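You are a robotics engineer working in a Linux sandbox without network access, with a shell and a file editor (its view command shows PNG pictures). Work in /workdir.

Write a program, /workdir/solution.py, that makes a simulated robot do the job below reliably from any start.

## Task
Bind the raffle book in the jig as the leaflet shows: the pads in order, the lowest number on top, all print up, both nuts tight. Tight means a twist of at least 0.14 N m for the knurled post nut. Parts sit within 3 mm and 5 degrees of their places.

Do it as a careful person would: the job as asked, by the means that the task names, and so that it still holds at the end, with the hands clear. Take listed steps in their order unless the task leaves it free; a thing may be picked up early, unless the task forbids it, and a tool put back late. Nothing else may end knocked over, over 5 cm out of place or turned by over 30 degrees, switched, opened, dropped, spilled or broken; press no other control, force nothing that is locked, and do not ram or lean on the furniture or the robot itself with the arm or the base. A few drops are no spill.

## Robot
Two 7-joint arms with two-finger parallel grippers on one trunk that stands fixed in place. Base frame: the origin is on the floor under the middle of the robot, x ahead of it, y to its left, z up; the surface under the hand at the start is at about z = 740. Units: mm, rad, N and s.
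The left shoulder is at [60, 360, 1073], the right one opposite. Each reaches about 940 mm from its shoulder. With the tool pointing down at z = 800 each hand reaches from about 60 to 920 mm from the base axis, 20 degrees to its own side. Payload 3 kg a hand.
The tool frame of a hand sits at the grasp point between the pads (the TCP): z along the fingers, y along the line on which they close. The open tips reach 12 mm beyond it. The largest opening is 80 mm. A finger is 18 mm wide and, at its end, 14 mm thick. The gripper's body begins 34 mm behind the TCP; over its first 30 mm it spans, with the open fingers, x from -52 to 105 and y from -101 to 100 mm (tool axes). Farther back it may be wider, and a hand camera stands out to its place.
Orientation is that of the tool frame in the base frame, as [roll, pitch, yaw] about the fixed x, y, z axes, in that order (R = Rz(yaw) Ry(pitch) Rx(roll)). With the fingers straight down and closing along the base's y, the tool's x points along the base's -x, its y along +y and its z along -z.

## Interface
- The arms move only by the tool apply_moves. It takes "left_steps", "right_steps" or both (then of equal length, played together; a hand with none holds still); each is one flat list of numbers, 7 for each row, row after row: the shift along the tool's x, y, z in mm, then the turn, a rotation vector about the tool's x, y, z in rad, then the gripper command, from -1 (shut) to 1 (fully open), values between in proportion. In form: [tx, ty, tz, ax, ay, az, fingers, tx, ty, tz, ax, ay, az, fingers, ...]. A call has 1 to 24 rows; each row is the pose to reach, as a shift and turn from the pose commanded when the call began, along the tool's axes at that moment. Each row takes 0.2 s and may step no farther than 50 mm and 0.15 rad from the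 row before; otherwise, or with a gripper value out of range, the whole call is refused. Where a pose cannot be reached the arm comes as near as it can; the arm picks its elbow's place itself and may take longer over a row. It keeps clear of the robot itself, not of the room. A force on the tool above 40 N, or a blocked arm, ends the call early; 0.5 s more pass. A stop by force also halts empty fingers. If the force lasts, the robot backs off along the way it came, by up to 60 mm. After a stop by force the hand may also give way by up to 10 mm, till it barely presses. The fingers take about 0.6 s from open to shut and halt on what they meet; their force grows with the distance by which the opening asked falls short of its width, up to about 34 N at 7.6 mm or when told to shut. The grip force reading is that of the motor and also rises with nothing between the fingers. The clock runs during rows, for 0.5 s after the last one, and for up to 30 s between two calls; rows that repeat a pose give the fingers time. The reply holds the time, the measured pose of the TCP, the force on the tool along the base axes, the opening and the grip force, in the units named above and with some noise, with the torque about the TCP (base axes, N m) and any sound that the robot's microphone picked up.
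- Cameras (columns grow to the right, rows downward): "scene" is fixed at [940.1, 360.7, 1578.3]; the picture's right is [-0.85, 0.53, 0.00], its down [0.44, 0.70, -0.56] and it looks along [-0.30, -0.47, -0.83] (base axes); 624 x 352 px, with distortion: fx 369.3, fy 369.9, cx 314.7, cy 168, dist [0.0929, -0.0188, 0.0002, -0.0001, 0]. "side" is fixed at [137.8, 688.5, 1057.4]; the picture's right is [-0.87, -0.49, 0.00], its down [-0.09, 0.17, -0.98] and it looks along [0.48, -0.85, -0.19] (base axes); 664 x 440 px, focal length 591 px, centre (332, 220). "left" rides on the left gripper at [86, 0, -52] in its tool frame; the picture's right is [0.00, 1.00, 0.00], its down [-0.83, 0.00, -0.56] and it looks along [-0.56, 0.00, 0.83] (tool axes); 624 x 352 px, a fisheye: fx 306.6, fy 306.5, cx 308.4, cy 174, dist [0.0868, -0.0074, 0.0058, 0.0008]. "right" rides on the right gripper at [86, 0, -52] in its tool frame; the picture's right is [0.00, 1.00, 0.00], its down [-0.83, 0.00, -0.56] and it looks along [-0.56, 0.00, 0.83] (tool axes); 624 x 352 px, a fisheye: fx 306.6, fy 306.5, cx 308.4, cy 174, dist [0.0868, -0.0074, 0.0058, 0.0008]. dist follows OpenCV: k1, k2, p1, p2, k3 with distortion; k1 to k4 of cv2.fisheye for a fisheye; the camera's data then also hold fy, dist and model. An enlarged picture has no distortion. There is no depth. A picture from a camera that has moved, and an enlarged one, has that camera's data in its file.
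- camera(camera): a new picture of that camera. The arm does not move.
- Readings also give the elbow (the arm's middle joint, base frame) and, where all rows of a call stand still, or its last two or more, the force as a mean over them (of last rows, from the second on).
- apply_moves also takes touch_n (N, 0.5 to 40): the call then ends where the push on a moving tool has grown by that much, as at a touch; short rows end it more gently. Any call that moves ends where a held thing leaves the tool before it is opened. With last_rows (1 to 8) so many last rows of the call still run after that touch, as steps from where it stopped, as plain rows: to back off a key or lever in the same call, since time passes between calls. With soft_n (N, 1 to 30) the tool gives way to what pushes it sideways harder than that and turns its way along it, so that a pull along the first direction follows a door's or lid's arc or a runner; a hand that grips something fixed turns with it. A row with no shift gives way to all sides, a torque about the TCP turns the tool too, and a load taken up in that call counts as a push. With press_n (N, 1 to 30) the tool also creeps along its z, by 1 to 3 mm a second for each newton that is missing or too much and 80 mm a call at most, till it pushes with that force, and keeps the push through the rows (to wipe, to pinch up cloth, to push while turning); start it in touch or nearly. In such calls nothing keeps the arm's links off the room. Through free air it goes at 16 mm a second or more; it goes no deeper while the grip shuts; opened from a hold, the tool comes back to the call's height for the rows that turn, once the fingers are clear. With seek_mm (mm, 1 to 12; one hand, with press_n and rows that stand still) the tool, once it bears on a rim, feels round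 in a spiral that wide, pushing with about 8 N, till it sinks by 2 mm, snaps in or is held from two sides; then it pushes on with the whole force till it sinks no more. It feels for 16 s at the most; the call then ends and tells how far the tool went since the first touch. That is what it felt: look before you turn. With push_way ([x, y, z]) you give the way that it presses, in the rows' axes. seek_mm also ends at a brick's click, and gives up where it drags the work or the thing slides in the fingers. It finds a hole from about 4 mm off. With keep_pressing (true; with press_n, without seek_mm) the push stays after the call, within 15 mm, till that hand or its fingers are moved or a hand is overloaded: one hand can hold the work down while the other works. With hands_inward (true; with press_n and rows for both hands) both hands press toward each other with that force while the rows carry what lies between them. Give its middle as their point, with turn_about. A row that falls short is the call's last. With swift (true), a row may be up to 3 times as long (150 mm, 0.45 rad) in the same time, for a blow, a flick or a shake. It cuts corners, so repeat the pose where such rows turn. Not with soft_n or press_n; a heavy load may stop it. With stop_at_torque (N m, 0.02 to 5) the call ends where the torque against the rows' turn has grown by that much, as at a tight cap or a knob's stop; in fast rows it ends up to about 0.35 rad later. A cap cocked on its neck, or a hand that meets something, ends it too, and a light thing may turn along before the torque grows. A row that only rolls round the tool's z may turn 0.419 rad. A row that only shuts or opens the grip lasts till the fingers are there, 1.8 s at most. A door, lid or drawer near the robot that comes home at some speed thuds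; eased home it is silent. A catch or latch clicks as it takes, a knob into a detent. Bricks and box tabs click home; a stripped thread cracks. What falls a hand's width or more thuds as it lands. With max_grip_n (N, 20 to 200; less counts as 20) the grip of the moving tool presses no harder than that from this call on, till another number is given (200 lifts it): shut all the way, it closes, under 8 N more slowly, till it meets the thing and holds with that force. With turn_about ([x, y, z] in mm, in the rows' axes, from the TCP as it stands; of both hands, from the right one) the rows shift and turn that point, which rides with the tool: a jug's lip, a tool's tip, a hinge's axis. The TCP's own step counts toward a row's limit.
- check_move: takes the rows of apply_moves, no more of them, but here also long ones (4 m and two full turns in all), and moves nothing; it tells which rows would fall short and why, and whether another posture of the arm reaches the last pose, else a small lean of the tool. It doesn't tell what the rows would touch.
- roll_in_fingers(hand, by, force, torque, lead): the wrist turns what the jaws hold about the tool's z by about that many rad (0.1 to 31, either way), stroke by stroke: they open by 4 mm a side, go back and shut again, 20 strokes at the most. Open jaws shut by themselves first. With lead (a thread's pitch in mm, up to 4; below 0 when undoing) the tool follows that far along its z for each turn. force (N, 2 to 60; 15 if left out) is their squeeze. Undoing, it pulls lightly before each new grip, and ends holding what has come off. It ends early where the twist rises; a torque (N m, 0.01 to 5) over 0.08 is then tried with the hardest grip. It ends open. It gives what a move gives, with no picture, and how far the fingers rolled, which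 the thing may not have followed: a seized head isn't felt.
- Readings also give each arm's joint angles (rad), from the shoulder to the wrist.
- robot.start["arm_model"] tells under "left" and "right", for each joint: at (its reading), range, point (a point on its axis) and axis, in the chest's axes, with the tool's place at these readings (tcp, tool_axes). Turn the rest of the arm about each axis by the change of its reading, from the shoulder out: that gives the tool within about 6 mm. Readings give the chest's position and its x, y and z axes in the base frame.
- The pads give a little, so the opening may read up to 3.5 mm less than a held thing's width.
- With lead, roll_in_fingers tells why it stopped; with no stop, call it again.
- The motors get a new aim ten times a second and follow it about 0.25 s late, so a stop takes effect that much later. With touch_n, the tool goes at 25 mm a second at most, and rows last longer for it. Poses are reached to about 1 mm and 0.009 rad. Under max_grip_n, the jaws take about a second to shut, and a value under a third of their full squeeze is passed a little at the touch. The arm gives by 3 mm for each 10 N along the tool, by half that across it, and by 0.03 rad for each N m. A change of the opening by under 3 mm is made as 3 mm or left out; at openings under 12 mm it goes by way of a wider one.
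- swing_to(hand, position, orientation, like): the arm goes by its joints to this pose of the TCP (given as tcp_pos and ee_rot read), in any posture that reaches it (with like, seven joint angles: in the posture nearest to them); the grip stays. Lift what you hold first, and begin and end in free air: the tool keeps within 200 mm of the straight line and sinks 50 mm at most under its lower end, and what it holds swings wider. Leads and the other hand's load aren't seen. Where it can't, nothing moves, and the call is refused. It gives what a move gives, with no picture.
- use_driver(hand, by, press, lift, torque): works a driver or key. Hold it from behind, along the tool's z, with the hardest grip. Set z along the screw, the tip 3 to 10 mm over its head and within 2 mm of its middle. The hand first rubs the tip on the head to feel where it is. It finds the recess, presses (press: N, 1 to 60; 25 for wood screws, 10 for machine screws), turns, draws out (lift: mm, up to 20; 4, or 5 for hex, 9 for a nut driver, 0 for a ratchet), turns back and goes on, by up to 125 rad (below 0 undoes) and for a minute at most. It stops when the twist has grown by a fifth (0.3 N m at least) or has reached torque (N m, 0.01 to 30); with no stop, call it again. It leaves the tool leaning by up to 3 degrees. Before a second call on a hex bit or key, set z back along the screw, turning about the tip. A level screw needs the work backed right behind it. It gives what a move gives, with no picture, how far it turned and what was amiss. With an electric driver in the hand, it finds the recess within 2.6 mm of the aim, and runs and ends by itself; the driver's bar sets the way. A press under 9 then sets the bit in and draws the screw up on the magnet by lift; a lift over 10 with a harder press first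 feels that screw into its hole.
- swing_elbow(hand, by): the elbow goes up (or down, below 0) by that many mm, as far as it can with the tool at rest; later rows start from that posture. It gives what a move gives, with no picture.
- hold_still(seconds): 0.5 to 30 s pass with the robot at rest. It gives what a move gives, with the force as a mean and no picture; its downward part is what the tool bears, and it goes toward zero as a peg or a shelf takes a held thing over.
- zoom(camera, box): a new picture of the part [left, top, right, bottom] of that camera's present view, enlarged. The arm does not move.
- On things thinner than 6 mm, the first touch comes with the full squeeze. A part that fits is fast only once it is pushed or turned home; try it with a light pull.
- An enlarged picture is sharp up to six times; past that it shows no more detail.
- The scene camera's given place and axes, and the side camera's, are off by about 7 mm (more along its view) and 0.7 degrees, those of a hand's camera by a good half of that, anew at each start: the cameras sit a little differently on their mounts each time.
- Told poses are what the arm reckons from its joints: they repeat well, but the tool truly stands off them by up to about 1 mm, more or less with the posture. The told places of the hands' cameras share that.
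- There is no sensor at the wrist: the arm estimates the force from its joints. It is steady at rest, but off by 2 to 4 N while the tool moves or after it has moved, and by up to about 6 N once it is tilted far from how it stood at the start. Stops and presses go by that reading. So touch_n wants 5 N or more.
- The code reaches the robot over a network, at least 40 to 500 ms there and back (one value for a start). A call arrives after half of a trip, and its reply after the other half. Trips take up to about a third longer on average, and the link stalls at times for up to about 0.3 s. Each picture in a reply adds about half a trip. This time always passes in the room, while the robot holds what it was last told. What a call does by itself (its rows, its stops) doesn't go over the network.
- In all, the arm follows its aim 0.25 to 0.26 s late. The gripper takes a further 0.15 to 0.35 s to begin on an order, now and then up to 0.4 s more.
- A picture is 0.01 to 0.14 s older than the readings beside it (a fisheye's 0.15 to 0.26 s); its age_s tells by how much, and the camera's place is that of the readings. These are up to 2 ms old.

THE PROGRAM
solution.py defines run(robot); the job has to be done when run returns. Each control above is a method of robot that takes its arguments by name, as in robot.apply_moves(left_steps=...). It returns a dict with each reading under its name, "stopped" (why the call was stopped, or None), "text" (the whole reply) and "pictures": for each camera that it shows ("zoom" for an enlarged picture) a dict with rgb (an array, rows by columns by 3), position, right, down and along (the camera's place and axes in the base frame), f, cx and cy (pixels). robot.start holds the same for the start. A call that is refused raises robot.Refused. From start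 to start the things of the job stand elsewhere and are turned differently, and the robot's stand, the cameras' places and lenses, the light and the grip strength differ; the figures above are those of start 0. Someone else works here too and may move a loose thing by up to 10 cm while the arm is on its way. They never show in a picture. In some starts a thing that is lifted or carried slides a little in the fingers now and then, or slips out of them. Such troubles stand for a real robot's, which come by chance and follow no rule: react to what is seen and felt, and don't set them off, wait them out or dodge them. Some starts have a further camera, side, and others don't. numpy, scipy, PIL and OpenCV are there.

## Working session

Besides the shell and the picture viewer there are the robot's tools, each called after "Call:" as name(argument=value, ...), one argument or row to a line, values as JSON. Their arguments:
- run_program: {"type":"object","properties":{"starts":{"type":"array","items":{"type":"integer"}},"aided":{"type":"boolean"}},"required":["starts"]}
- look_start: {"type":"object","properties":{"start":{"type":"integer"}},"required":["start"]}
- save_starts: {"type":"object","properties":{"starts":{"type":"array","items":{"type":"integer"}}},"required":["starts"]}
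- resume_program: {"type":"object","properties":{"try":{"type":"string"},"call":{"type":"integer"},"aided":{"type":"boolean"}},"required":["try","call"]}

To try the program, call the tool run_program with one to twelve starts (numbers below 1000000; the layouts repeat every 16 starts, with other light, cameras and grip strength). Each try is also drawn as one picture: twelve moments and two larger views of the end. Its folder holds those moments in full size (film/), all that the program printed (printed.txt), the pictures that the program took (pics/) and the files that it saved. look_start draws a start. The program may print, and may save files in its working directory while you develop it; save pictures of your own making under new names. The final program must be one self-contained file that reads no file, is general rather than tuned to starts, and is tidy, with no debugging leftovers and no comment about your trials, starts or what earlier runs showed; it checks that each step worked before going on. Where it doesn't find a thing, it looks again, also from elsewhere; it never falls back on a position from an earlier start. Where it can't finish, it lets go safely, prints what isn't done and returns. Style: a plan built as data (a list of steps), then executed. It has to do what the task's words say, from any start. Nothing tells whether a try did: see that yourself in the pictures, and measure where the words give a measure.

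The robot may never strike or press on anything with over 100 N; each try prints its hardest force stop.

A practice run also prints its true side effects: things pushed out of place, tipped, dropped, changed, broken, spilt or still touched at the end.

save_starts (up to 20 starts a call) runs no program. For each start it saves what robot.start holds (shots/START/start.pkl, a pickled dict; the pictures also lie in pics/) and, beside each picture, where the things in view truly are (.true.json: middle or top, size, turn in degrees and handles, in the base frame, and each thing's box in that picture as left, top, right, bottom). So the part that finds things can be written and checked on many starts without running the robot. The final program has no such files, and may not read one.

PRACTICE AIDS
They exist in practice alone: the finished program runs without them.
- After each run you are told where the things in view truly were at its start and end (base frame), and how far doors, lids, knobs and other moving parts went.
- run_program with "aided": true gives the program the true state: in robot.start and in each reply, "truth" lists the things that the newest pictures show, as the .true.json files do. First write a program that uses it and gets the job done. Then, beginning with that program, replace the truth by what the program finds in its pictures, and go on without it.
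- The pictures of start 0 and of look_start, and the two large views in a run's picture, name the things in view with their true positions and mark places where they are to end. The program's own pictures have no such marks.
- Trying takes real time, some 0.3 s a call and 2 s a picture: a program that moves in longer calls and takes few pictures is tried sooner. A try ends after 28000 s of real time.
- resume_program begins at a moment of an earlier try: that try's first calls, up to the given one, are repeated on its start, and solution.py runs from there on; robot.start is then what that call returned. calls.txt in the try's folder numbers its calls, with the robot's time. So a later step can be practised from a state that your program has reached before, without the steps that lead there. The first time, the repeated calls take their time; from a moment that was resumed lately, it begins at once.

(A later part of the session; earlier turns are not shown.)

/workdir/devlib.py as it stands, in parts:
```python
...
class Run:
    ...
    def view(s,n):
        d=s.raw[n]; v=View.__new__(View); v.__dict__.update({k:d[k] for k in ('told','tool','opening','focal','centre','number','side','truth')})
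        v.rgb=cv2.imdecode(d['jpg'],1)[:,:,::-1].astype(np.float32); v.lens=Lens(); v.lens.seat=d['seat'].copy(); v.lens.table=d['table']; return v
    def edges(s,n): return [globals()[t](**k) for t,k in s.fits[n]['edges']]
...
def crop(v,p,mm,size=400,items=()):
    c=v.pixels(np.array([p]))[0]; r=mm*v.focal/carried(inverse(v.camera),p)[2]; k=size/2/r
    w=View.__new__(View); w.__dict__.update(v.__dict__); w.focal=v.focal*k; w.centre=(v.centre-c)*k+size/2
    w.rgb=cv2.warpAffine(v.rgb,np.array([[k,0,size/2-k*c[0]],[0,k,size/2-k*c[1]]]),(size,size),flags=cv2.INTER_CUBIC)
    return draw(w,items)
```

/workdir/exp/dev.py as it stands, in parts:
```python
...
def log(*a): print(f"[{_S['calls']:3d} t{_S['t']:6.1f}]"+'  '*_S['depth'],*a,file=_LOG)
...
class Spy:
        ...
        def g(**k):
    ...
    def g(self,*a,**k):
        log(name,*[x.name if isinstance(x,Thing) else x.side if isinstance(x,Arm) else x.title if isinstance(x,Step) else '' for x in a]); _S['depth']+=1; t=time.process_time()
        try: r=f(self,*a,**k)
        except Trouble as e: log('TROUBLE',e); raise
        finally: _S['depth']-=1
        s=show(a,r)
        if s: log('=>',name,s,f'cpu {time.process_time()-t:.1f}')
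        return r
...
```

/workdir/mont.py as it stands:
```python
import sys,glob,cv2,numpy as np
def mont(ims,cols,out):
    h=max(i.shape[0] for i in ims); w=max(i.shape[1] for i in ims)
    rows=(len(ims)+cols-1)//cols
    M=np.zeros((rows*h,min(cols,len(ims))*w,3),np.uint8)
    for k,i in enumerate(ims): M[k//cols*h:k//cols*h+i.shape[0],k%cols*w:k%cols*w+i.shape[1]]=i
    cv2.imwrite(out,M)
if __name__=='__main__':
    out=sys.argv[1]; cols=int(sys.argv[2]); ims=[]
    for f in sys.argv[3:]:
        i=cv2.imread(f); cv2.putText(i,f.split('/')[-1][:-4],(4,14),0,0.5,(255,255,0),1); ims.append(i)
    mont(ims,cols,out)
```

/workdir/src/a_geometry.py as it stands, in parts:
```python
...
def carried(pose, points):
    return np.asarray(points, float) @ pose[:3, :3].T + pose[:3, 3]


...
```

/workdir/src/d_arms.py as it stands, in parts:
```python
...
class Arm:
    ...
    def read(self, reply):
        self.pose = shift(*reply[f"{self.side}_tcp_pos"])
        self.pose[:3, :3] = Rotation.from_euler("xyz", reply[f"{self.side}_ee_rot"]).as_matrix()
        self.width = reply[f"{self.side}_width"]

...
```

Call:
run_program(
  starts=[0,1,2],
  aided=true,
)

```text
start 0: the program ran to its end; ended at 1112 s after 702 calls; force stops 0; side effects: none; picture: runs/017_start0/film.png
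truly, at the start (base frame, mm): back board with posts middle [462.0, -140.0, 777.0], turned 177.0 degrees; orange ticket pad middle [520.0, -386.0, 756.0], turned -78.0 degrees; blue ticket pad middle [719.0, 139.0, 756.0], turned -113.0 degrees; green ticket pad middle [434.0, -402.0, 756.0], turned -78.0 degrees; pink ticket pad middle [638.0, 170.0, 756.0], turned -109.0 degrees; yellow ticket pad middle [605.0, -370.0, 756.0], turned -81.0 degrees; white ticket pad middle [801.0, 108.0, 756.0], turned -110.0 degrees; lettered cover board middle [690.0, -353.0, 754.0], turned -79.0 degrees; clamp strip middle [786.0, -100.0, 754.0], turned -88.0 degrees; knurled post nut middle [692.0, -114.0, 746.0], turned 129.0 degrees; knurled post nut middle [717.0, -21.0, 746.0], turned 77.0 degrees; pad rest middle [562.0, -378.0, 746.0], turned -79.0 degrees; pad rest middle [678.0, 155.0, 746.0], turned -111.0 degrees; strip rest middle [786.0, -100.0, 746.0], turned -88.0 degrees
truly, at the end (base frame, mm): back board with posts middle [605.0, -120.0, 789.0], turned -90.0 degrees; orange ticket pad middle [605.0, -120.0, 760.0], turned -91.0 degrees; blue ticket pad middle [605.0, -120.0, 768.0], turned -90.0 degrees; green ticket pad middle [604.0, -120.0, 776.0], turned -91.0 degrees; pink ticket pad middle [605.0, -120.0, 784.0], turned -90.0 degrees; yellow ticket pad middle [604.0, -120.0, 792.0], turned -90.0 degrees; white ticket pad middle [605.0, -120.0, 800.0], turned -90.0 degrees; lettered cover board middle [605.0, -120.0, 806.0], turned -90.0 degrees; clamp strip middle [622.0, -120.0, 810.0], turned -90.0 degrees; knurled post nut middle [459.0, -127.0, 746.0], turned -106.0 degrees; knurled post nut middle [623.0, -70.0, 818.0], turned -167.0 degrees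; pad rest middle [562.0, -378.0, 746.0], turned -79.0 degrees
thread the yellow pad on the posts: the part slipped out of the fingers
put a nut on the left post: the nut does not go down the posts
put a nut on the left post: the part slipped out of the fingers
put a nut on the right post: the posts are not where they belong
put a nut on the right post: the posts are not where they belong
put a nut on the right post: the nut does not sit in the fingers as expected
put a nut on the right post: the part slipped out of the fingers
put a nut on the right post: the posts are not where they belong
put a nut on the right post: the posts are not where they belong
not done: put a nut on the right post
not done: tighten the right nut
not done: make sure that the left nut is still tight

start 1: the program ran to its end; ended at 979 s after 675 calls; force stops 0; side effects: none; picture: runs/017_start1/film.png
truly, at the start (base frame, mm): back board with posts middle [456.0, 78.0, 785.0], turned 33.0 degrees; orange ticket pad middle [600.0, -406.0, 756.0], turned -81.0 degrees; blue ticket pad middle [695.0, 154.0, 756.0], turned -93.0 degrees; green ticket pad middle [514.0, -417.0, 756.0], turned -82.0 degrees; pink ticket pad middle [608.0, 156.0, 756.0], turned -90.0 degrees; yellow ticket pad middle [687.0, -395.0, 756.0], turned -85.0 degrees; white ticket pad middle [782.0, 152.0, 756.0], turned -90.0 degrees; lettered cover board middle [773.0, -385.0, 754.0], turned -83.0 degrees; clamp strip middle [743.0, -149.0, 754.0], turned -80.0 degrees; knurled post nut middle [730.0, -45.0, 746.0], turned -29.0 degrees; knurled post nut middle [488.0, -126.0, 746.0], turned -44.0 degrees; strip rest middle [743.0, -149.0, 746.0], turned -80.0 degrees; pad rest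 middle [651.0, 155.0, 746.0], turned -91.0 degrees; pad rest middle [643.0, -401.0, 746.0], turned -83.0 degrees; leaflet middle [974.0, -120.0, 873.0], turned -90.0 degrees
truly, at the end (base frame, mm): back board with posts middle [605.0, -121.0, 789.0], turned -90.0 degrees; orange ticket pad middle [604.0, -121.0, 760.0], turned -90.0 degrees; blue ticket pad middle [604.0, -121.0, 767.0], turned -90.0 degrees; green ticket pad middle [605.0, -121.0, 775.0], turned -90.0 degrees; pink ticket pad middle [605.0, -121.0, 783.0], turned -90.0 degrees; yellow ticket pad middle [605.0, -121.0, 791.0], turned -90.0 degrees; white ticket pad middle [605.0, -120.0, 799.0], turned -90.0 degrees; lettered cover board middle [605.0, -121.0, 805.0], turned -90.0 degrees; clamp strip middle [622.0, -121.0, 809.0], turned -91.0 degrees; knurled post nut middle [623.0, -71.0, 818.0], turned 159.0 degrees; knurled post nut middle [622.0, -171.0, 818.0], turned 179.0 degrees; pad rest middle [644.0, -403.0, 746.0], turned -83.0 degrees
put a nut on the left post: the nut does not sit in the fingers as expected
put a nut on the left post: the posts are not where they belong

start 2: the program ran to its end; ended at 1139 s after 651 calls; force stops 0; side effects: none; picture: runs/017_start2/film.png
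truly, at the start (base frame, mm): back board with posts middle [377.0, 231.0, 784.0], turned 156.0 degrees; orange ticket pad middle [535.0, -372.0, 756.0], turned -81.0 degrees; blue ticket pad middle [602.0, 147.0, 756.0], turned -92.0 degrees; green ticket pad middle [449.0, -383.0, 756.0], turned -82.0 degrees; pink ticket pad middle [515.0, 146.0, 756.0], turned -88.0 degrees; yellow ticket pad middle [621.0, -361.0, 756.0], turned -85.0 degrees; white ticket pad middle [689.0, 147.0, 756.0], turned -89.0 degrees; lettered cover board middle [708.0, -350.0, 754.0], turned -83.0 degrees; clamp strip middle [773.0, -111.0, 754.0], turned -103.0 degrees; knurled post nut middle [706.0, 16.0, 746.0], turned 12.0 degrees; knurled post nut middle [502.0, -146.0, 746.0], turned 20.0 degrees; pad rest middle [558.0, 147.0, 746.0], turned -90.0 degrees; strip rest middle [773.0, -111.0, 746.0], turned -103.0 degrees; pad rest middle [578.0, -366.0, 746.0], turned -83.0 degrees; leaflet middle [974.0, -120.0, 873.0], turned -90.0 degrees
truly, at the end (base frame, mm): back board with posts middle [605.0, -121.0, 789.0], turned -90.0 degrees; orange ticket pad middle [605.0, -121.0, 760.0], turned -90.0 degrees; blue ticket pad middle [605.0, -120.0, 767.0], turned -90.0 degrees; green ticket pad middle [605.0, -121.0, 775.0], turned -90.0 degrees; pink ticket pad middle [604.0, -121.0, 783.0], turned -90.0 degrees; yellow ticket pad middle [605.0, -121.0, 791.0], turned -90.0 degrees; white ticket pad middle [605.0, -121.0, 799.0], turned -90.0 degrees; lettered cover board middle [605.0, -121.0, 805.0], turned -91.0 degrees; clamp strip middle [622.0, -121.0, 810.0], turned -90.0 degrees; knurled post nut middle [623.0, -71.0, 818.0], turned 173.0 degrees; knurled post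 nut middle [622.0, -171.0, 818.0], turned -118.0 degrees; pad rest middle [578.0, -366.0, 746.0], turned -83.0 degrees; pad rest middle [558.0, 147.0, 746.0], turned -90.0 degrees
thread the blue pad on the posts: the part slipped out of the fingers
put a nut on the left post: the nut does not go down the posts
put a nut on the right post: the posts are not where they belong
put a nut on the right post: the posts are not where they belong
put a nut on the right post: the posts are not where they belong
```

```bash
cd /workdir && grep -n "==== STEP" runs/017_start0/log.txt | cut -c1-90 && python lg.py 017_start0 1 | awk '/STEP 10 /,0' | grep -v "^[0-9]* \. " | cut -c1-170 | head -120
```

```text
1:[  0 t   0.0] ==== STEP 0 find the jig leaflet 980.0 table 740.0
36:[ 44 t  86.5] ==== STEP 1 lay the back board in the jig leaflet 884.0 table 740.5419475
90:[ 77 t 139.4] ==== STEP 2 thread the orange pad on the posts leaflet 884.0 table 740.54
140:[105 t 186.4] ==== STEP 3 thread the blue pad on the posts leaflet 884.0 table 740.541
190:[133 t 231.7] ==== STEP 4 thread the green pad on the posts leaflet 884.0 table 740.54
240:[161 t 277.5] ==== STEP 5 thread the pink pad on the posts leaflet 884.0 table 740.541
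290:[189 t 323.3] ==== STEP 6 thread the yellow pad on the posts leaflet 884.0 table 740.5
369:[234 t 396.1] ==== STEP 7 thread the white pad on the posts leaflet 884.0 table 740.54
419:[262 t 440.1] ==== STEP 8 thread the cover on the posts leaflet 884.0 table 740.541947
470:[292 t 489.0] ==== STEP 9 thread the clamp strip on the posts leaflet 884.0 table 740.
518:[319 t 527.4] ==== STEP 10 put a nut on the left post leaflet 884.0 table 740.54194756
711:[434 t 694.3] ==== STEP 11 tighten the left nut leaflet 884.0 table 740.541947568486
821:[534 t 853.1] ==== STEP 12 put a nut on the right post leaflet 884.0 table 740.5419475
319 ==== STEP 10 put a nut on the left post leaflet 884.0 table 740.541947568486
322 fit#89 v77 brass [716.68 -21.81 742.51] yaw -0.00 n [0. 0.] {outline: 1.0, holes: 1.0, flanks: 0.71}
322 => find [716.68 -21.81 742.51] yaw -0.00 n [0. 0.]
322 => choose_grasp right [-0. -0. 13.5] lean [0. -0. 0.] yaw 75 cost 0.0 open 34.6
325 fit#90 v78 wood [604.23 -120.02 753.71] yaw -90.32 n [0.01 0. ] {outline: 0.82, screws: 0.21}
325 fit#91 v78 post [601.64 -120.75 753.71] yaw -92.90 n [0.01 0. ] {posts: 1.0, tips: 1.0}
325 => aim_point [621.66 -71.7 818.71] yaw -2.90 n [0.01 0. ]
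325 take right nut
329 fit#92 v79 brass [717.07 -21.47 740.81] yaw 0.00 n [0. 0.] {outline: 1.0, holes: 1.0, flanks: 1.0}
336 fit#93 v80 brass [623.9 -64.57 836.79] yaw -2.69 n [0.15 0.07] {outline: 0.4, holes: 0.56, flanks: 0.93}
336 => regard_load [-1.63 -6.83 16.89] lean [0.09 -0.12 0. ] yaw 75.03
336 set_aside put a nut on the left post
336 => free_spot [450. -120. 740.54] yaw -90.32 n [0. 0.]
346 fit#94 v81 brass [443.28 -118.73 742.33] yaw 0.00 n [0. -0.] {outline: 1.0, holes: 1.0}
346 => find [443.28 -118.73 742.33] yaw 0.00 n [0. 0.]
346 => choose_grasp right [-0. -0. 13.5] lean [0. -0. 0.] yaw 75 cost 0.0 open 34.6
349 fit#95 v82 wood [604.51 -120.02 753.75] yaw -90.33 n [0.01 0. ] {outline: 0.83, screws: 0.19}
349 fit#96 v82 post [596.84 -118.53 753.75] yaw -98.90 n [0.01 0. ] {posts: 1.0, tips: 0.18}
349 => aim_point [621.87 -71.83 818.75] yaw -8.90 n [0.01 0. ]
349 take right nut
353 fit#97 v83 brass [443.14 -119.17 740.83] yaw -0.00 n [0. 0.] {outline: 1.0, holes: 1.0, flanks: 1.0}
360 fit#98 v84 brass [622.23 -69.85 839.09] yaw -8.82 n [0.03 -0.39] {outline: 0.93, holes: 1.0, flanks: 0.86}
360 => regard_load [-0.57 -1.76 14.22] lean [-0.16 -0.17 -0. ] yaw 75.21
360 slide_down_posts put a nut on the left post
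364 fit#99 v85 brass [621.66 -72.14 839.54] yaw -8.88 n [-0.15 0.38] {outline: 0.9, holes: 1.0, flanks: 0.93}
364 => regard_load [-0.28 -1.61 14.36] lean [-0.16 -0.17 -0. ] yaw 75.21
368 fit#100 v86 brass [621.35 -71.69 840.02] yaw -8.82 n [0.28 0.06] {outline: 0.9, holes: 1.0, flanks: 0.93}
368 => regard_load [-0.52 -1.32 13.98] lean [-0.16 -0.17 -0. ] yaw 75.21
372 fit#101 v87 brass [622.54 -72.24 839.71] yaw -8.82 n [0.24 -0.05] {outline: 0.95, holes: 1.0, flanks: 0.86}
372 => regard_load [-0.42 -1.23 14.19] lean [-0.17 -0.17 -0. ] yaw 75.21
376 fit#102 v88 brass [620.99 -71.87 839.9 ] yaw -8.83 n [0.36 0.09] {outline: 0.93, holes: 0.94, flanks: 0.93}
376 => regard_load [-0.56 -1.46 14.39] lean [-0.17 -0.17 -0. ] yaw 75.21
380 fit#103 v89 brass [621.65 -71.33 839.97] yaw -8.82 n [0.01 0.3 ] {outline: 0.95, holes: 1.0, flanks: 0.86}
380 => regard_load [-0.19 -1.09 13.93] lean [-0.17 -0.17 -0. ] yaw 75.21
384 fit#104 v90 brass [621.57 -72.99 839.78] yaw -9.11 n [0.16 -0.07] {outline: 0.95, holes: 0.56, flanks: 0.86}
384 => regard_load [-0.26 -0.94 13.42] lean [-0.17 -0.17 -0. ] yaw 75.21
384 TROUBLE the nut does not go down the posts
384 TROUBLE the nut does not go down the posts
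384 let_go put a nut on the left post
385 set_aside put a nut on the left post
385 => free_spot [470. -140. 740.54] yaw -90.32 n [0. 0.]
394 fit#105 v91 brass [469.32 -140.68 742.37] yaw -0.00 n [-0. 0.] {outline: 1.0, holes: 1.0}
394 => find [469.32 -140.68 742.37] yaw -0.00 n [0. 0.]
394 => choose_grasp right [-0. -0. 13.5] lean [0. -0. 0.] yaw 45 cost 0.0 open 34.6
397 fit#106 v92 wood [604.37 -120.25 753.43] yaw -90.27 n [0.01 -0. ] {outline: 0.46, screws: 0.5}
397 fit#107 v92 post [609.03 -122.64 753.43] yaw -85.21 n [0.01 -0. ] {posts: 1.0, tips: 0.45}
397 => aim_point [622.31 -71.35 818.43] yaw 49.79 n [0.01 -0. ]
397 take right nut
401 fit#108 v93 brass [469.42 -140.71 741.04] yaw -0.00 n [0. 0.] {outline: 1.0, holes: 1.0, flanks: 1.0}
405 TROUBLE the part slipped out of the fingers
405 TROUBLE the part slipped out of the fingers
405 let_go put a nut on the left post
410 fit#109 v94 brass [467.97 -138.66 742.38] yaw 0.00 n [-0. -0.] {outline: 1.0, holes: 1.0}
410 => find [467.97 -138.66 742.38] yaw 0.00 n [0. 0.]
410 => choose_grasp right [-0. -0. 13.5] lean [0. -0. 0.] yaw 45 cost 0.0 open 34.6
413 fit#110 v95 wood [604.46 -120.17 753.11] yaw -90.25 n [0.01 -0. ] {outline: 0.44, screws: 0.45}
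413 fit#111 v95 post [598.73 -118.62 753.11] yaw -97.16 n [0.01 -0. ] {posts: 1.0, tips: 0.73}
413 => aim_point [622.33 -71.19 818.11] yaw 37.84 n [0.01 -0. ]
413 take right nut
417 fit#112 v96 brass [468.04 -138.78 741.4 ] yaw 0.00 n [0. 0.] {outline: 1.0, holes: 1.0, flanks: 1.0}
424 fit#113 v97 brass [622.63 -69.69 839.01] yaw 37.76 n [0.04 -0.24] {outline: 0.97, holes: 1.0, flanks: 0.57}
424 => regard_load [-0.48 -0.71 15.09] lean [-0.11 0.06 0. ] yaw 45.13
424 slide_down_posts put a nut on the left post
427 fit#114 v98 brass [622.8 -67.05 820.4 ] yaw 37.70 n [0.04 -0.24] {outline: 0.6, holes: 0.5, flanks: 0.64}
427 => regard_load [-2.94 -3.14 16.52] lean [-0.11 0.06 0. ] yaw 45.13
434 fit#115 v99 wood [604.24 -119.99 753.49] yaw -90.30 n [0.01 0. ] {outline: 0.83, screws: 0.35}
434 fit#116 v99 brass [621.79 -71.16 817.89] yaw -90.30 n [0.01 0. ] {outline: 1.0, holes: 1.0, flanks: 0.86}
434 => inspect [1.08 -0.21 -0.59] yaw -0.00 n [-0. 0.]
434 => confirm True
434 truth {name: knurled post nut, centre: [692.0, -114.0, 746.0], size: [21.0, 21.0, 12.0], yaw: 129.0, tilt: 0, foot_top_z: [740.0, 752.0]}
434 truth {name: knurled post nut, centre: [622.0, -71.0, 823.0], size: [21.0, 21.0, 12.0], yaw: -60.0, tilt: 0, foot_top_z: [817.0, 829.0]}
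434 ==== STEP 11 tighten the left nut leaflet 884.0 table 740.541947568486
434 tighten tighten the left nut
438 fit#117 v100 wood [604.22 -120. 753.3 ] yaw -90.35 n [0.01 0. ] {outline: 0.44, screws: 0.17}
438 fit#118 v100 brass [621.82 -70.86 817.69] yaw -90.35 n [0.01 0. ] {outline: 1.0, holes: 1.0, flanks: 1.0}
438 => inspect [0.75 -0.21 3.39] yaw -0.00 n [0. 0.]
534 fit#119 v101 wood [604.08 -120.75 753.51] yaw -90.24 n [0.01 -0. ] {outline: 0.46, screws: 0.42}
534 fit#120 v101 brass [622.87 -70.44 813.26] yaw -90.24 n [0.01 -0. ] {outline: 0.95, holes: 0.81, flanks: 1.0}
534 => inspect [-0.39 1.07 -1.25] yaw 0.00 n [-0. 0.]
534 truth {name: knurled post nut, centre: [692.0, -114.0, 746.0], size: [21.0, 21.0, 12.0], yaw: 129.0, tilt: 0, foot_top_z: [740.0, 752.0]}
534 truth {name: knurled post nut, centre: [623.0, -70.0, 818.0], size: [21.0, 21.0, 12.0], yaw: -167.0, tilt: 0, foot_top_z: [812.0, 824.0]}
534 ==== STEP 12 put a nut on the right post leaflet 884.0 table 740.541947568486
538 fit#121 v102 brass [623. -70. 813.08] yaw -0.00 n [0. 0.] {outline: 0.9, holes: 0.56, flanks: 0.79}
538 fit#122 v102 brass [622.99 -69.99 813.06] yaw -0.00 n [0. 0.] {outline: 0.9, holes: 0.56, flanks: 0.79}
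538 fit#123 v102 brass [623. -70. 813.1] yaw -0.00 n [0. 0.] {outline: 0.9, holes: 0.56, flanks: 0.79}
538 fit#124 v102 brass [622.99 -69.98 813.02] yaw -0.00 n [0. 0.] {outline: 0.9, holes: 0.56, flanks: 0.79}
538 fit#125 v102 brass [622.99 -69.98 813.02] yaw -0.00 n [0. 0.] {outline: 0.9, holes: 0.56, flanks: 0.79}
538 fit#126 v102 brass [691.39 -114.47 742.81] yaw -0.00 n [-0. -0.] {outline: 1.0, holes: 1.0, flanks: 1.0}
538 => find [691.39 -114.47 742.81] yaw -0.00 n [0. 0.]
538 => choose_grasp right [0. -0. 13.5] lean [0. 0. 0.] yaw 180 cost 0.0 open 34.6
541 fit#127 v103 wood [604.67 -120.58 753.32] yaw -90.35 n [0.01 0. ] {outline: 0.6, screws: 0.59}
541 fit#128 v103 post [611.51 -117.43 753.32] yaw -99.02 n [0.01 0. ] {posts: 0.0, tips: 0.45}
541 TROUBLE the posts are not where they belong
541 TROUBLE the posts are not where they belong
541 let_go put a nut on the right post
544 fit#129 v104 brass [623.09 -69.41 813.04] yaw -0.00 n [0. 0.] {outline: 0.95, holes: 0.56, flanks: 0.79}
544 fit#130 v104 brass [623.09 -69.4 813.03] yaw -0.00 n [0. 0.] {outline: 0.95, holes: 0.56, flanks: 0.79}
544 fit#131 v104 brass [623.1 -69.42 813.07] yaw -0.00 n [0. 0.] {outline: 0.95, holes: 0.56, flanks: 0.79}
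544 fit#132 v104 brass [623.09 -69.4 813.02] yaw -0.00 n [0. 0.] {outline: 0.95, holes: 0.56, flanks: 0.79}
544 fit#133 v104 brass [623.09 -69.4 813.02] yaw -0.00 n [0. 0.] {outline: 0.95, holes: 0.56, flanks: 0.79}
544 fit#134 v104 brass [691.48 -113.8 742.47] yaw -0.00 n [-0. -0.] {outline: 1.0, holes: 1.0, flanks: 1.0}
544 => find [691.48 -113.8 742.47] yaw -0.00 n [0. 0.]
544 => choose_grasp right [0. -0. 13.5] lean [0. 0. 0.] yaw 180 cost 0.0 open 34.6
547 fit#135 v105 wood [604.6 -120.44 753.55] yaw -90.34 n [0.01 -0. ] {outline: 0.6, screws: 0.58}
547 fit#136 v105 post [608.28 -118.85 753.55] yaw -95.06 n [0.01 -0. ] {posts: 0.07, tips: 0.64}
547 TROUBLE the posts are not where they belong
547 TROUBLE the posts are not where they belong
547 let_go put a nut on the right post
550 fit#137 v106 brass [621.74 -68.48 814.3 ] yaw -0.00 n [0. 0.] {outline: 0.95, holes: 0.62, flanks: 0.86}
550 fit#138 v106 brass [621.75 -68.49 814.35] yaw -0.00 n [0. 0.] {outline: 0.95, holes: 0.69, flanks: 0.86}
550 fit#139 v106 brass [621.74 -68.47 814.28] yaw -0.00 n [0. 0.] {outline: 0.95, holes: 0.62, flanks: 0.86}
550 fit#140 v106 brass [621.73 -68.46 814.24] yaw -0.00 n [0. 0.] {outline: 0.95, holes: 0.62, flanks: 0.86}
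550 fit#141 v106 brass [621.73 -68.46 814.25] yaw -0.00 n [0. 0.] {outline: 0.95, holes: 0.62, flanks: 0.86}
550 fit#142 v106 brass [689.74 -112.68 743.61] yaw 0.00 n [-0. 0.] {outline: 1.0, holes: 1.0, flanks: 1.0}
550 => find [689.74 -112.68 743.61] yaw 0.00 n [0. 0.]
550 => choose_grasp right [0. -0. 13.5] lean [0. 0. 0.] yaw 165 cost 0.0 open 34.6
553 fit#143 v107 wood [604.7 -119.94 753.19] yaw -90.30 n [0.01 0.01] {outline: 0.88, screws: 0.58}
553 fit#144 v107 post [601.05 -121.51 753.19] yaw -86.39 n [0.01 0.01] {posts: 1.0, tips: 1.0}
553 => aim_point [621.67 -170.3 818.2 ] yaw -86.39 n [0.01 0.01]
553 take right nut
```

View /workdir/runs/017_start1/film.png

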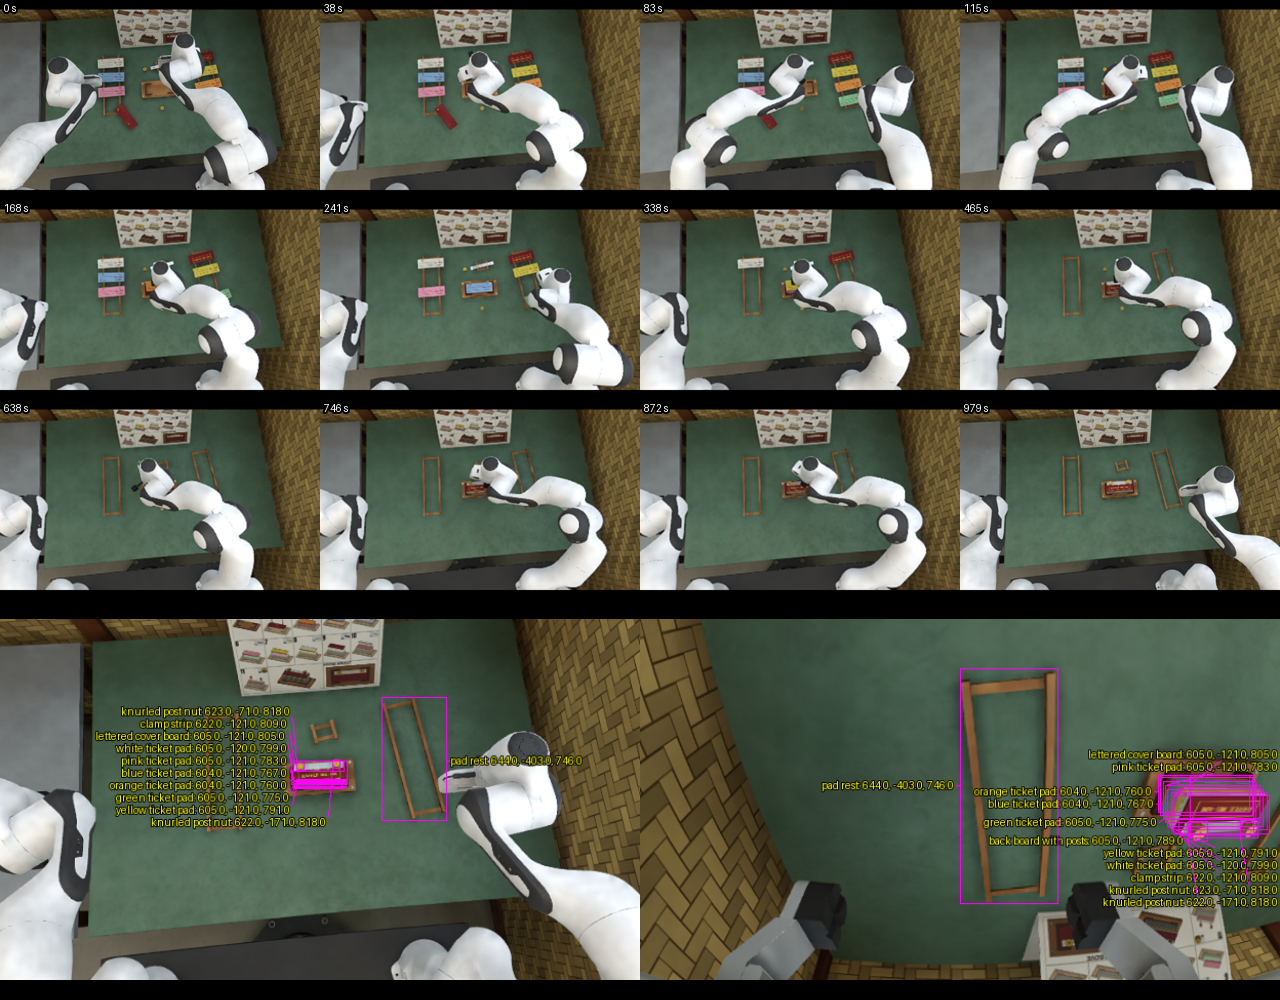

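```bash
cd /workdir && cat > t6.py <<'EOF'
from devlib import *
import sys
R=Run(sys.argv[1]); mm=float(sys.argv[2]); ims=[]
for a in sys.argv[3:]:
    n=int(a); f=R.fits[n]; v=R.view(f['views'][-1]); E=R.edges(n)
    e=E[0]; p=carried(f['pose'],np.array(getattr(e,'foot',None) or e.middle)+[0,0,getattr(e,'height',0)/2])
    im=crop(v,p,mm,300,[(E,f['pose'],(255,255,0))]); cv2.putText(im,f"#{n} v{v.number}",(5,20),0,.6,(0,255,255),2); ims.append(im)
mont(ims,6,'v/a.png')
EOF
python t6.py 017_start0 22 91 96 107 111 128 144 93 98 99 104 113 114; python lg.py 017_start0 2 360 434 | grep "^[0-9]* \. " | cut -c1-150
```

```text
362 . appl r 7 ~ [621.6, -73.5, 839.9] F [1.3, 0.5, 1.2] w 20.0 stopped in row 7 TOUCH
366 . appl r 7 ~ [621.4, -73.3, 840.1] F [0.6, 0.9, 1.8] w 20.0 stopped in row 7 TOUCH
370 . appl r 7 ~ [622.6, -73.8, 840.0] F [0.1, 0.1, 0.9] w 20.0 stopped in row 7 TOUCH
374 . appl r 7 ~ [620.5, -72.7, 840.1] F [-1.6, 0.5, 0.4] w 20.0 stopped in row 7 TOUCH
378 . appl r 7 ~ [621.4, -72.0, 839.9] F [1.7, 2.3, 1.1] w 20.0 stopped in row 7 TOUCH
382 . appl r 7 ~ [621.4, -73.9, 840.1] F [-0.1, 0.5, 2.0] w 20.0 stopped in row 7 TOUCH
385 . appl r 2 {max_grip_n: 200.0} [621.2, -73.9, 853.1] F [0.5, 0.7, -1.7] w 20.0 g 33.9
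388 . appl r 4 ~ [468.9, -139.4, 763.2] F [0.0, 1.2, 0.0] w 19.6
389 . appl r 8 ~ [469.5, -140.5, 754.2] F [-0.3, 1.4, 0.7] w 19.6 stopped in row 8 TOUCH
390 . appl r 2 {max_grip_n: 200.0} [469.5, -140.6, 754.2] F [-0.4, 1.4, 0.8] w 33.7 g 0.0
403 . appl r 8 ~ [469.3, -140.5, 754.4] F [0.7, 0.1, 0.7] w 34.8
404 . appl r 2 {max_grip_n: 200.0} [469.2, -140.6, 754.4] F [0.7, 0.2, 0.5] w 20.0 g 34.6
405 . appl r 4 [469.1, -140.4, 774.8] F [0.0, 0.6, 0.9] w 0.0 stopped in row 4 (right hand): the held thing left the tool
406 . appl r 2 {max_grip_n: 200.0} [469.1, -140.5, 774.7] F [0.0, 0.2, 0.8] w 0.0 g 26.5
407 . appl r 2 {max_grip_n: 200.0} [469.1, -140.5, 774.7] F [0.0, 0.5, 0.7] w 11.8 g 0.0
419 . appl r 9 ~ [468.6, -138.8, 755.0] F [0.8, 0.3, 1.9] w 34.8
420 . appl r 2 {max_grip_n: 200.0} [468.6, -138.8, 755.1] F [1.1, 0.4, 2.0] w 20.0 g 34.0
426 . appl r 7 ~ [622.4, -71.4, 836.9] F [0.8, 3.6, 1.3] w 20.0
428 . appl r 1 ~ [622.3, -71.4, 836.8] F [0.6, 3.8, 1.3] w 20.0
429 . appl r 5 ~ [622.1, -70.8, 832.1] F [-1.2, 4.1, 1.1] w 20.0
430 . appl r 2 {max_grip_n: 200.0} [622.4, -72.1, 832.1] F [-0.1, 1.8, 0.3] w 33.7 g 0.1
```

View /workdir/v/a.png

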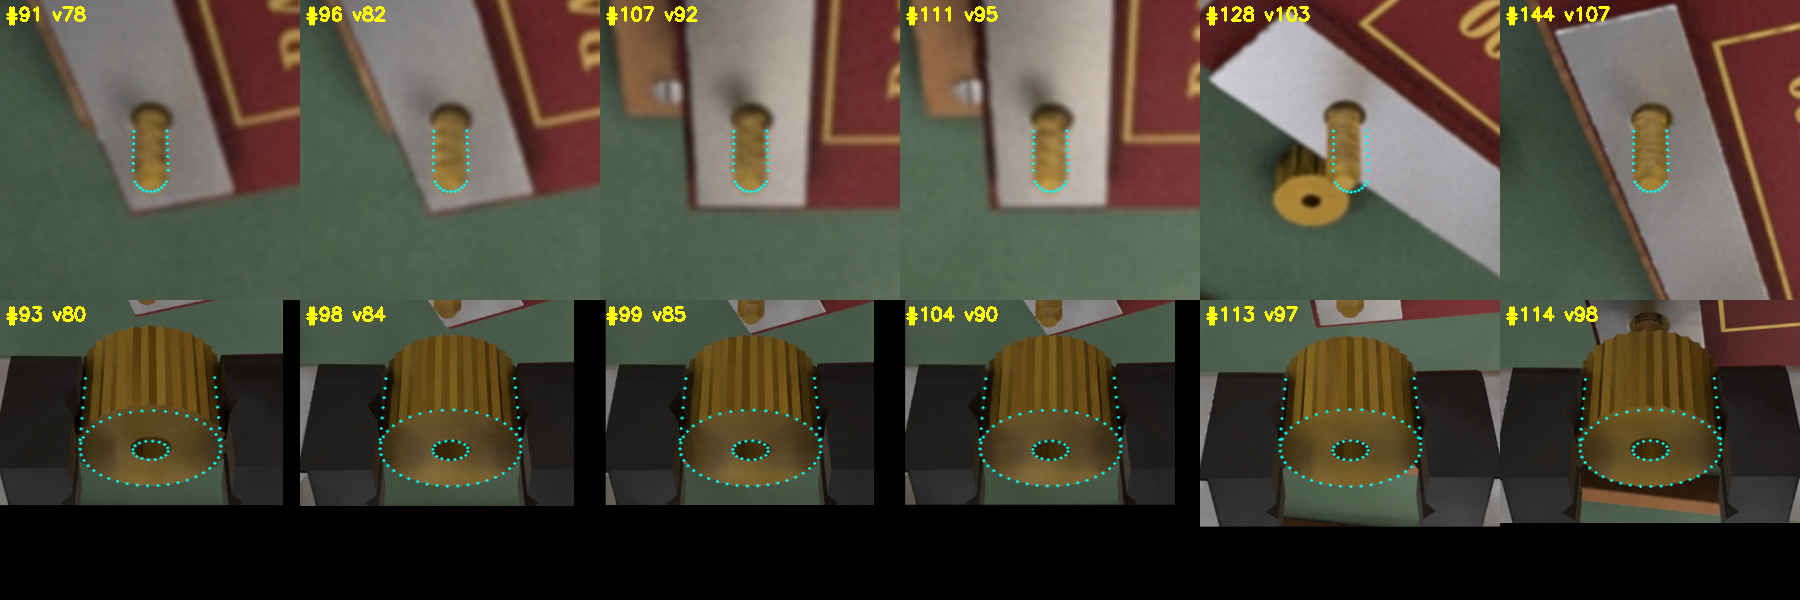

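```bash
cd /workdir && cat > widths.py <<'EOF'
import sys,re
for run in sys.argv[1:]:
    on=False; out=[]
    for l in open(f'/workdir/runs/{run}/log.txt'):
        if '==== STEP' in l:
            if out: print(run,' '.join(out)); out=[]
            on='tight' in l; 
            if on: out=[l.split(']')[0]+']']
        elif on and ' . ' in l:
            w=float(re.search(r' w ([\d.]+)',l)[1]); g=re.search(r' g ([\d.]+)',l)
            if w<25: out.append(('|' if g else '')+f'{w}'+(f'({g[1][:2]})' if g else '')+('!'+l.split(' w ')[1][5:60] if re.search('stopped|sound|heard',l) else ''))
    if out: print(run,' '.join(out))
EOF
python widths.py 017_start0 017_start1 017_start2; grep -h -B1 "TROUBLE the posts" runs/017_start[12]/log.txt | grep fit# | cut -c1-150; for r in 0 1 2; do python lg.py 017_start$r 2 | awk '/STEP 10 /{exit} /STEP/{printf "\n%s:",$4} /TOUCH/{gsub(/[],[]/,"");printf " T%s",$9}'; done | tr '\n' ' '
```

```text
017_start0 [434 t 694.3] |20.4(19) 20.4 20.4 20.4 |20.4(20) 20.4 20.4 20.4 |20.4(20) 20.4 20.4 20.4 |20.4(19) 20.4 20.4 20.4 |20.4(19) 20.4 20.4 20.4 |20.4(19) 20.4 20.0 20.0 |20.0(19) 20.0 20.0 20.0 |20.0(19) 18.9 18.9 18.9 |18.9(34) 18.9 18.9 18.9 18.9 18.9 18.9 18.9 18.9 18.9 18.9 18.9 18.9 18.9 18.9 |20.0(19) 20.4 19.6 19.6 |19.6(34) 20.0 20.0 20.0 19.2 18.9 19.2 20.0
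017_start1 [364 t 554.0] |19.0(20) 19.0 19.0 19.0 |19.0(21) 19.0 19.0 19.0 |19.0(21) 19.0 19.0 19.0 |19.0(20) 19.0 19.0 19.0 |19.0(21) 19.0 19.0 19.0 |19.0(20) 19.0 19.0 19.0 |19.0(21) 19.0 19.0 19.0 |19.0(20) 19.0 19.0 19.0 |19.0(21) 19.0 19.4 20.4 |20.1(21) 20.1 19.7 19.0 19.4 20.1
017_start1 [472 t 717.6] |20.1(21) 20.1 19.0 19.0 |19.0(21) 19.0 19.0 19.0 19.0 19.0 19.0 19.0 19.0 19.0 19.0 19.0 19.0 19.0 19.0 |20.4(21) 20.4 19.0 19.0 |19.0(21) 19.0 19.0 19.0 19.0 19.0 19.0 19.0 19.0 19.0 19.0 19.0 19.0 19.0 19.0 |20.4(21) 20.1 19.0 19.0 |19.0(20) 19.0 19.0 19.0 19.0 19.0 19.0 19.0 19.0 19.0 19.0 19.0 19.0 19.0 19.0 |20.1(21) 20.1 19.0 19.0 |19.0(21) 19.0 19.0 19.0 19.0 19.0 19.0 19.0 19.0 19.0 19.0 19.0 19.0 19.0 19.0 |20.1(21) 20.1 19.0 19.0 |19.0(21) 19.0 19.0 19.0 19.0 19.0 19.0 19.0 19.0 19.0 19.0 19.0 19.0 19.0 19.0 |20.1(21) 20.1 19.0 19.0 |19.0(21) 19.0 19.0 19.0 19.0 19.0 19.0 19.0 19.0 19.0 19.0 19.0 19.0 19.0 19.0 |20.1(21) 19.0 20.1 19.0 |19.0(21) 19.7 20.1 20.4 20.1 19.4 19.0 19.7
017_start1 [648 t 937.5] |20.1(21) 20.1 19.4 20.4 |20.1(20) 20.1 19.7 19.0 19.4 20.1
017_start2 [384 t 671.4] |19.8(19) 19.8 19.8 19.8 |19.4(19) 19.1 19.1 19.1 |19.1(20) 19.1 19.1 19.1 |19.1(20) 19.1 19.1 19.1 |19.1(19) 19.1 19.1 19.1 |19.1(20) 19.1 19.1 19.1 |19.1(19) 19.1 19.1 19.1 |19.1(20) 19.1 19.1 19.1 |19.1(19) 19.1 20.2 20.2 |19.8(25) 19.1 19.1 19.8
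017_start2 [512 t 902.6] |20.2(19) 20.2 20.2 20.2 |20.2(19) 20.2 20.2 20.2 |20.2(19) 20.2 20.2 20.2 |20.2(19) 20.2 20.2 20.2 |20.2(20) 20.2 20.2 20.2 |19.8(20) 19.8 19.8 19.8 |19.8(20) 19.4 19.1 19.1 |18.7(24) 18.7 18.7 18.7 18.7 18.7 18.7 18.7 18.7 18.7 18.7 18.7 18.7 18.7 18.7 |20.2(19) 19.1 19.1 19.1 |19.1(24) 19.1 19.1 19.1 19.1 19.1 19.1 19.1 19.1 19.1 19.8 20.2 20.2 19.8 19.4 |20.2(19) 19.4 19.8 20.5 |20.2(25) 19.8 19.4 19.1 19.4 19.8
017_start2 [626 t1091.9] |19.8(19) 19.4 20.2 19.8 |19.8(25) 19.1 19.1 19.8
[337 t 519.4]     fit#92 v80 post [ 608.91 -124.37  751.78] yaw -83.35 n [-0.    0.01] {'posts': 0.93, 'tips': 0.18}
[473 t 840.4]     fit#118 v97 post [ 610.49 -119.35  752.89] yaw -97.27 n [0.01 0.06] {'posts': 0.14, 'tips': 0.55}
[479 t 851.2]     fit#121 v99 post [ 609.86 -119.54  752.62] yaw -96.70 n [0.01 0.06] {'posts': 0.29, 'tips': 0.55}
[485 t 861.9]     fit#124 v101 post [ 610.34 -119.68  752.57] yaw -97.24 n [0.01 0.06] {'posts': 0.21, 'tips': 0.55}
 0: 1: 2: 3: 4: 5: 6: 7: 8: 9: 0: 1: 2: T768.8 3: 4: 5: 6: 7: 8: 9: 0: 1: 2: 3: 4: 5: 6: 7: 8: 9:Traceback (most recent call last):
  File "/workdir/lg.py", line 17, in <module>
    if k<=lev: print(n,s[:230])
               ~~~~~^^^^^^^^^^^
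BrokenPipeError: [Errno 32] Broken pipe
Traceback (most recent call last):
  File "/workdir/lg.py", line 17, in <module>
    if k<=lev: print(n,s[:230])
               ~~~~~^^^^^^^^^^^
BrokenPipeError: [Errno 32] Broken pipe
Traceback (most recent call last):
  File "/workdir/lg.py", line 17, in <module>
    if k<=lev: print(n,s[:230])
               ~~~~~^^^^^^^^^^^
BrokenPipeError: [Errno 32] Broken pipe
```

```bash
cd /workdir && cat > slips.py <<'EOF'
import sys,re
for run in sys.argv[1:]:
    L=open(f'/workdir/runs/{run}/log.txt').read().split('\n'); step=''
    for i,l in enumerate(L):
        if '==== STEP' in l: step=' '.join(l.split('STEP')[1].split()[:5])
        if 'left the tool' in l:
            g=next(x for x in reversed(L[:i]) if ' g ' in x); t=lambda x: float(re.search(r't *([\d.]+)\]',x)[1]); p=lambda x: re.search(r' (\[[-\d., ]+\]) F',x)[1]
            nxt=next((x for x in L[i:] if '=> find' in x),'')
            print(run[4:],step,'| grip',p(g),'+%.1fs'%(t(l)-t(g)),'lost',p(l),l.split('left the tool')[1][:60],'| found',re.sub(r' +',' ',nxt.split('find')[-1].split('cpu')[0]))
EOF
python slips.py 011_start1 017_start0 017_start1 017_start2 2>&1 | cut -c1-260; grep -h "=> regard_load" runs/017_start[012]/log.txt | sed 's/.*regard_load//; s/cpu.*//; s/  */ /g' | awk 'NR%2==1' | head -50 | paste - - 
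```

```text
Traceback (most recent call last):
  File "/workdir/slips.py", line 7, in <module>
    g=next(x for x in reversed(L[:i]) if ' g ' in x); t=lambda x: float(re.search(r't *([\d.]+)\]',x)[1]); p=lambda x: re.search(r' (\[[-\d., ]+\]) F',x)[1]
StopIteration
 [49.84 18.14 59.5 ] lean [-0.15 0.44 0. ] yaw -89.90 	 [ 7.53 -0.24 12.83] lean [ 0.09 -0.01 0. ] yaw -179.93 
 [-7.29 0.18 12.88] lean [-0.13 0.13 0. ] yaw -0.05 	 [ 8.08 -0.65 12.91] lean [0.18 0.01 0. ] yaw 179.84 
 [-8.54 0.05 14.11] lean [-0.05 0.42 0. ] yaw -0.21 	 [ 8.27 -0.25 13.05] lean [0.44 0.07 0. ] yaw -179.78 
 [-7.47 -0.46 14.25] lean [2.46 0.47 0. ] yaw 0.03 	 [ 7.17 0.63 13.43] lean [-0.14 -0.04 -0. ] yaw 179.92 
 [-8.53 -0.59 12.97] lean [3.33 0.14 0. ] yaw 0.31 	 [-1.63 -6.83 16.89] lean [ 0.09 -0.12 0. ] yaw 75.03 
 [-0.28 -1.61 14.36] lean [-0.16 -0.17 -0. ] yaw 75.21 	 [-0.42 -1.23 14.19] lean [-0.17 -0.17 -0. ] yaw 75.21 
 [-0.19 -1.09 13.93] lean [-0.17 -0.17 -0. ] yaw 75.21 	 [-0.48 -0.71 15.09] lean [-0.11 0.06 0. ] yaw 45.13 
 [ 6.11 -1.18 17.61] lean [-0.06 0.13 0. ] yaw 164.99 	 [-1.97 -6.9 17.48] lean [0.02 0.09 0. ] yaw 74.92 
 [ -3.07 -12.18 19.8 ] lean [0.01 0.02 0. ] yaw 75.21 	 [49.53 17.76 60.02] lean [0.18 0.26 0. ] yaw -89.70 
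 [ 9.9 0.1 12.07] lean [ 0.17 -1.49 0. ] yaw 179.77 	 [-8.18 -0.32 13.07] lean [ 0.08 -0. 0. ] yaw -0.02 
 [ 8.21 0.13 13.3 ] lean [-0.16 -0.41 -0. ] yaw -179.90 	 [-8.16 -0.56 13.45] lean [-0.01 0.06 0. ] yaw 0.18 
 [ 8.43 -0.09 13.07] lean [-0.29 -0.03 -0. ] yaw -179.90 	 [-8.72 -0.72 12.22] lean [-0.03 0.03 0. ] yaw 0.19 
 [ 8.82 0.31 12. ] lean [ 0.09 -0.1 0. ] yaw 179.93 	 [-25.08 -0.38 14.23] lean [-0.08 0.24 0. ] yaw 0.02 
 [-0.09 0.13 13.3 ] lean [-0.08 -0.05 -0. ] yaw 30.00 	 [ 0.2 -0.18 13.41] lean [ 0.14 -0.05 0. ] yaw 29.89 
 [50.33 17.48 59.85] lean [0.25 0.27 0. ] yaw 90.01 	 [ 7.11 0.39 13.09] lean [0.22 0.07 0. ] yaw 179.97 
 [-9.22 -0.3 17.47] lean [ 0.2 -4.09 0. ] yaw 0.11 	 [ 8.89 0.62 12.68] lean [ 0.09 -0.13 0. ] yaw 179.98 
 [-7.63 -0.33 12.86] lean [0.25 0.15 0. ] yaw 0.15 	 [ 8.33 0.11 13.43] lean [0.22 0. 0. ] yaw 179.98 
 [-8.05 -0.45 12.95] lean [0.11 0.14 0. ] yaw -0.04 	 [ 8.07 0.15 12.83] lean [0.04 0.05 0. ] yaw 180.00 
 [ 8.16 0.48 12.64] lean [ 0.07 -0.05 0. ] yaw 179.98 	 [-8.43 -0.45 14.69] lean [ 0.79 -0.54 0. ] yaw 0.32 
 [-0.08 -1.26 14.38] lean [ 0.18 -0.01 0. ] yaw 75.21 	 [ 0.01 -0.51 14.41] lean [ 0.18 -0.01 0. ] yaw 75.21 
 [-0.1 -0.62 14.38] lean [ 0.18 -0.01 0. ] yaw 75.21 	 [-0.19 -0.11 14.27] lean [ 0.18 -0.01 0. ] yaw 75.21 
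 [-0.12 -0.3 14.1 ] lean [-0.02 -0.09 -0. ] yaw 75.21 	 [-0.82 -0.44 14.78] lean [0.02 0.14 0. ] yaw 30.11 
```

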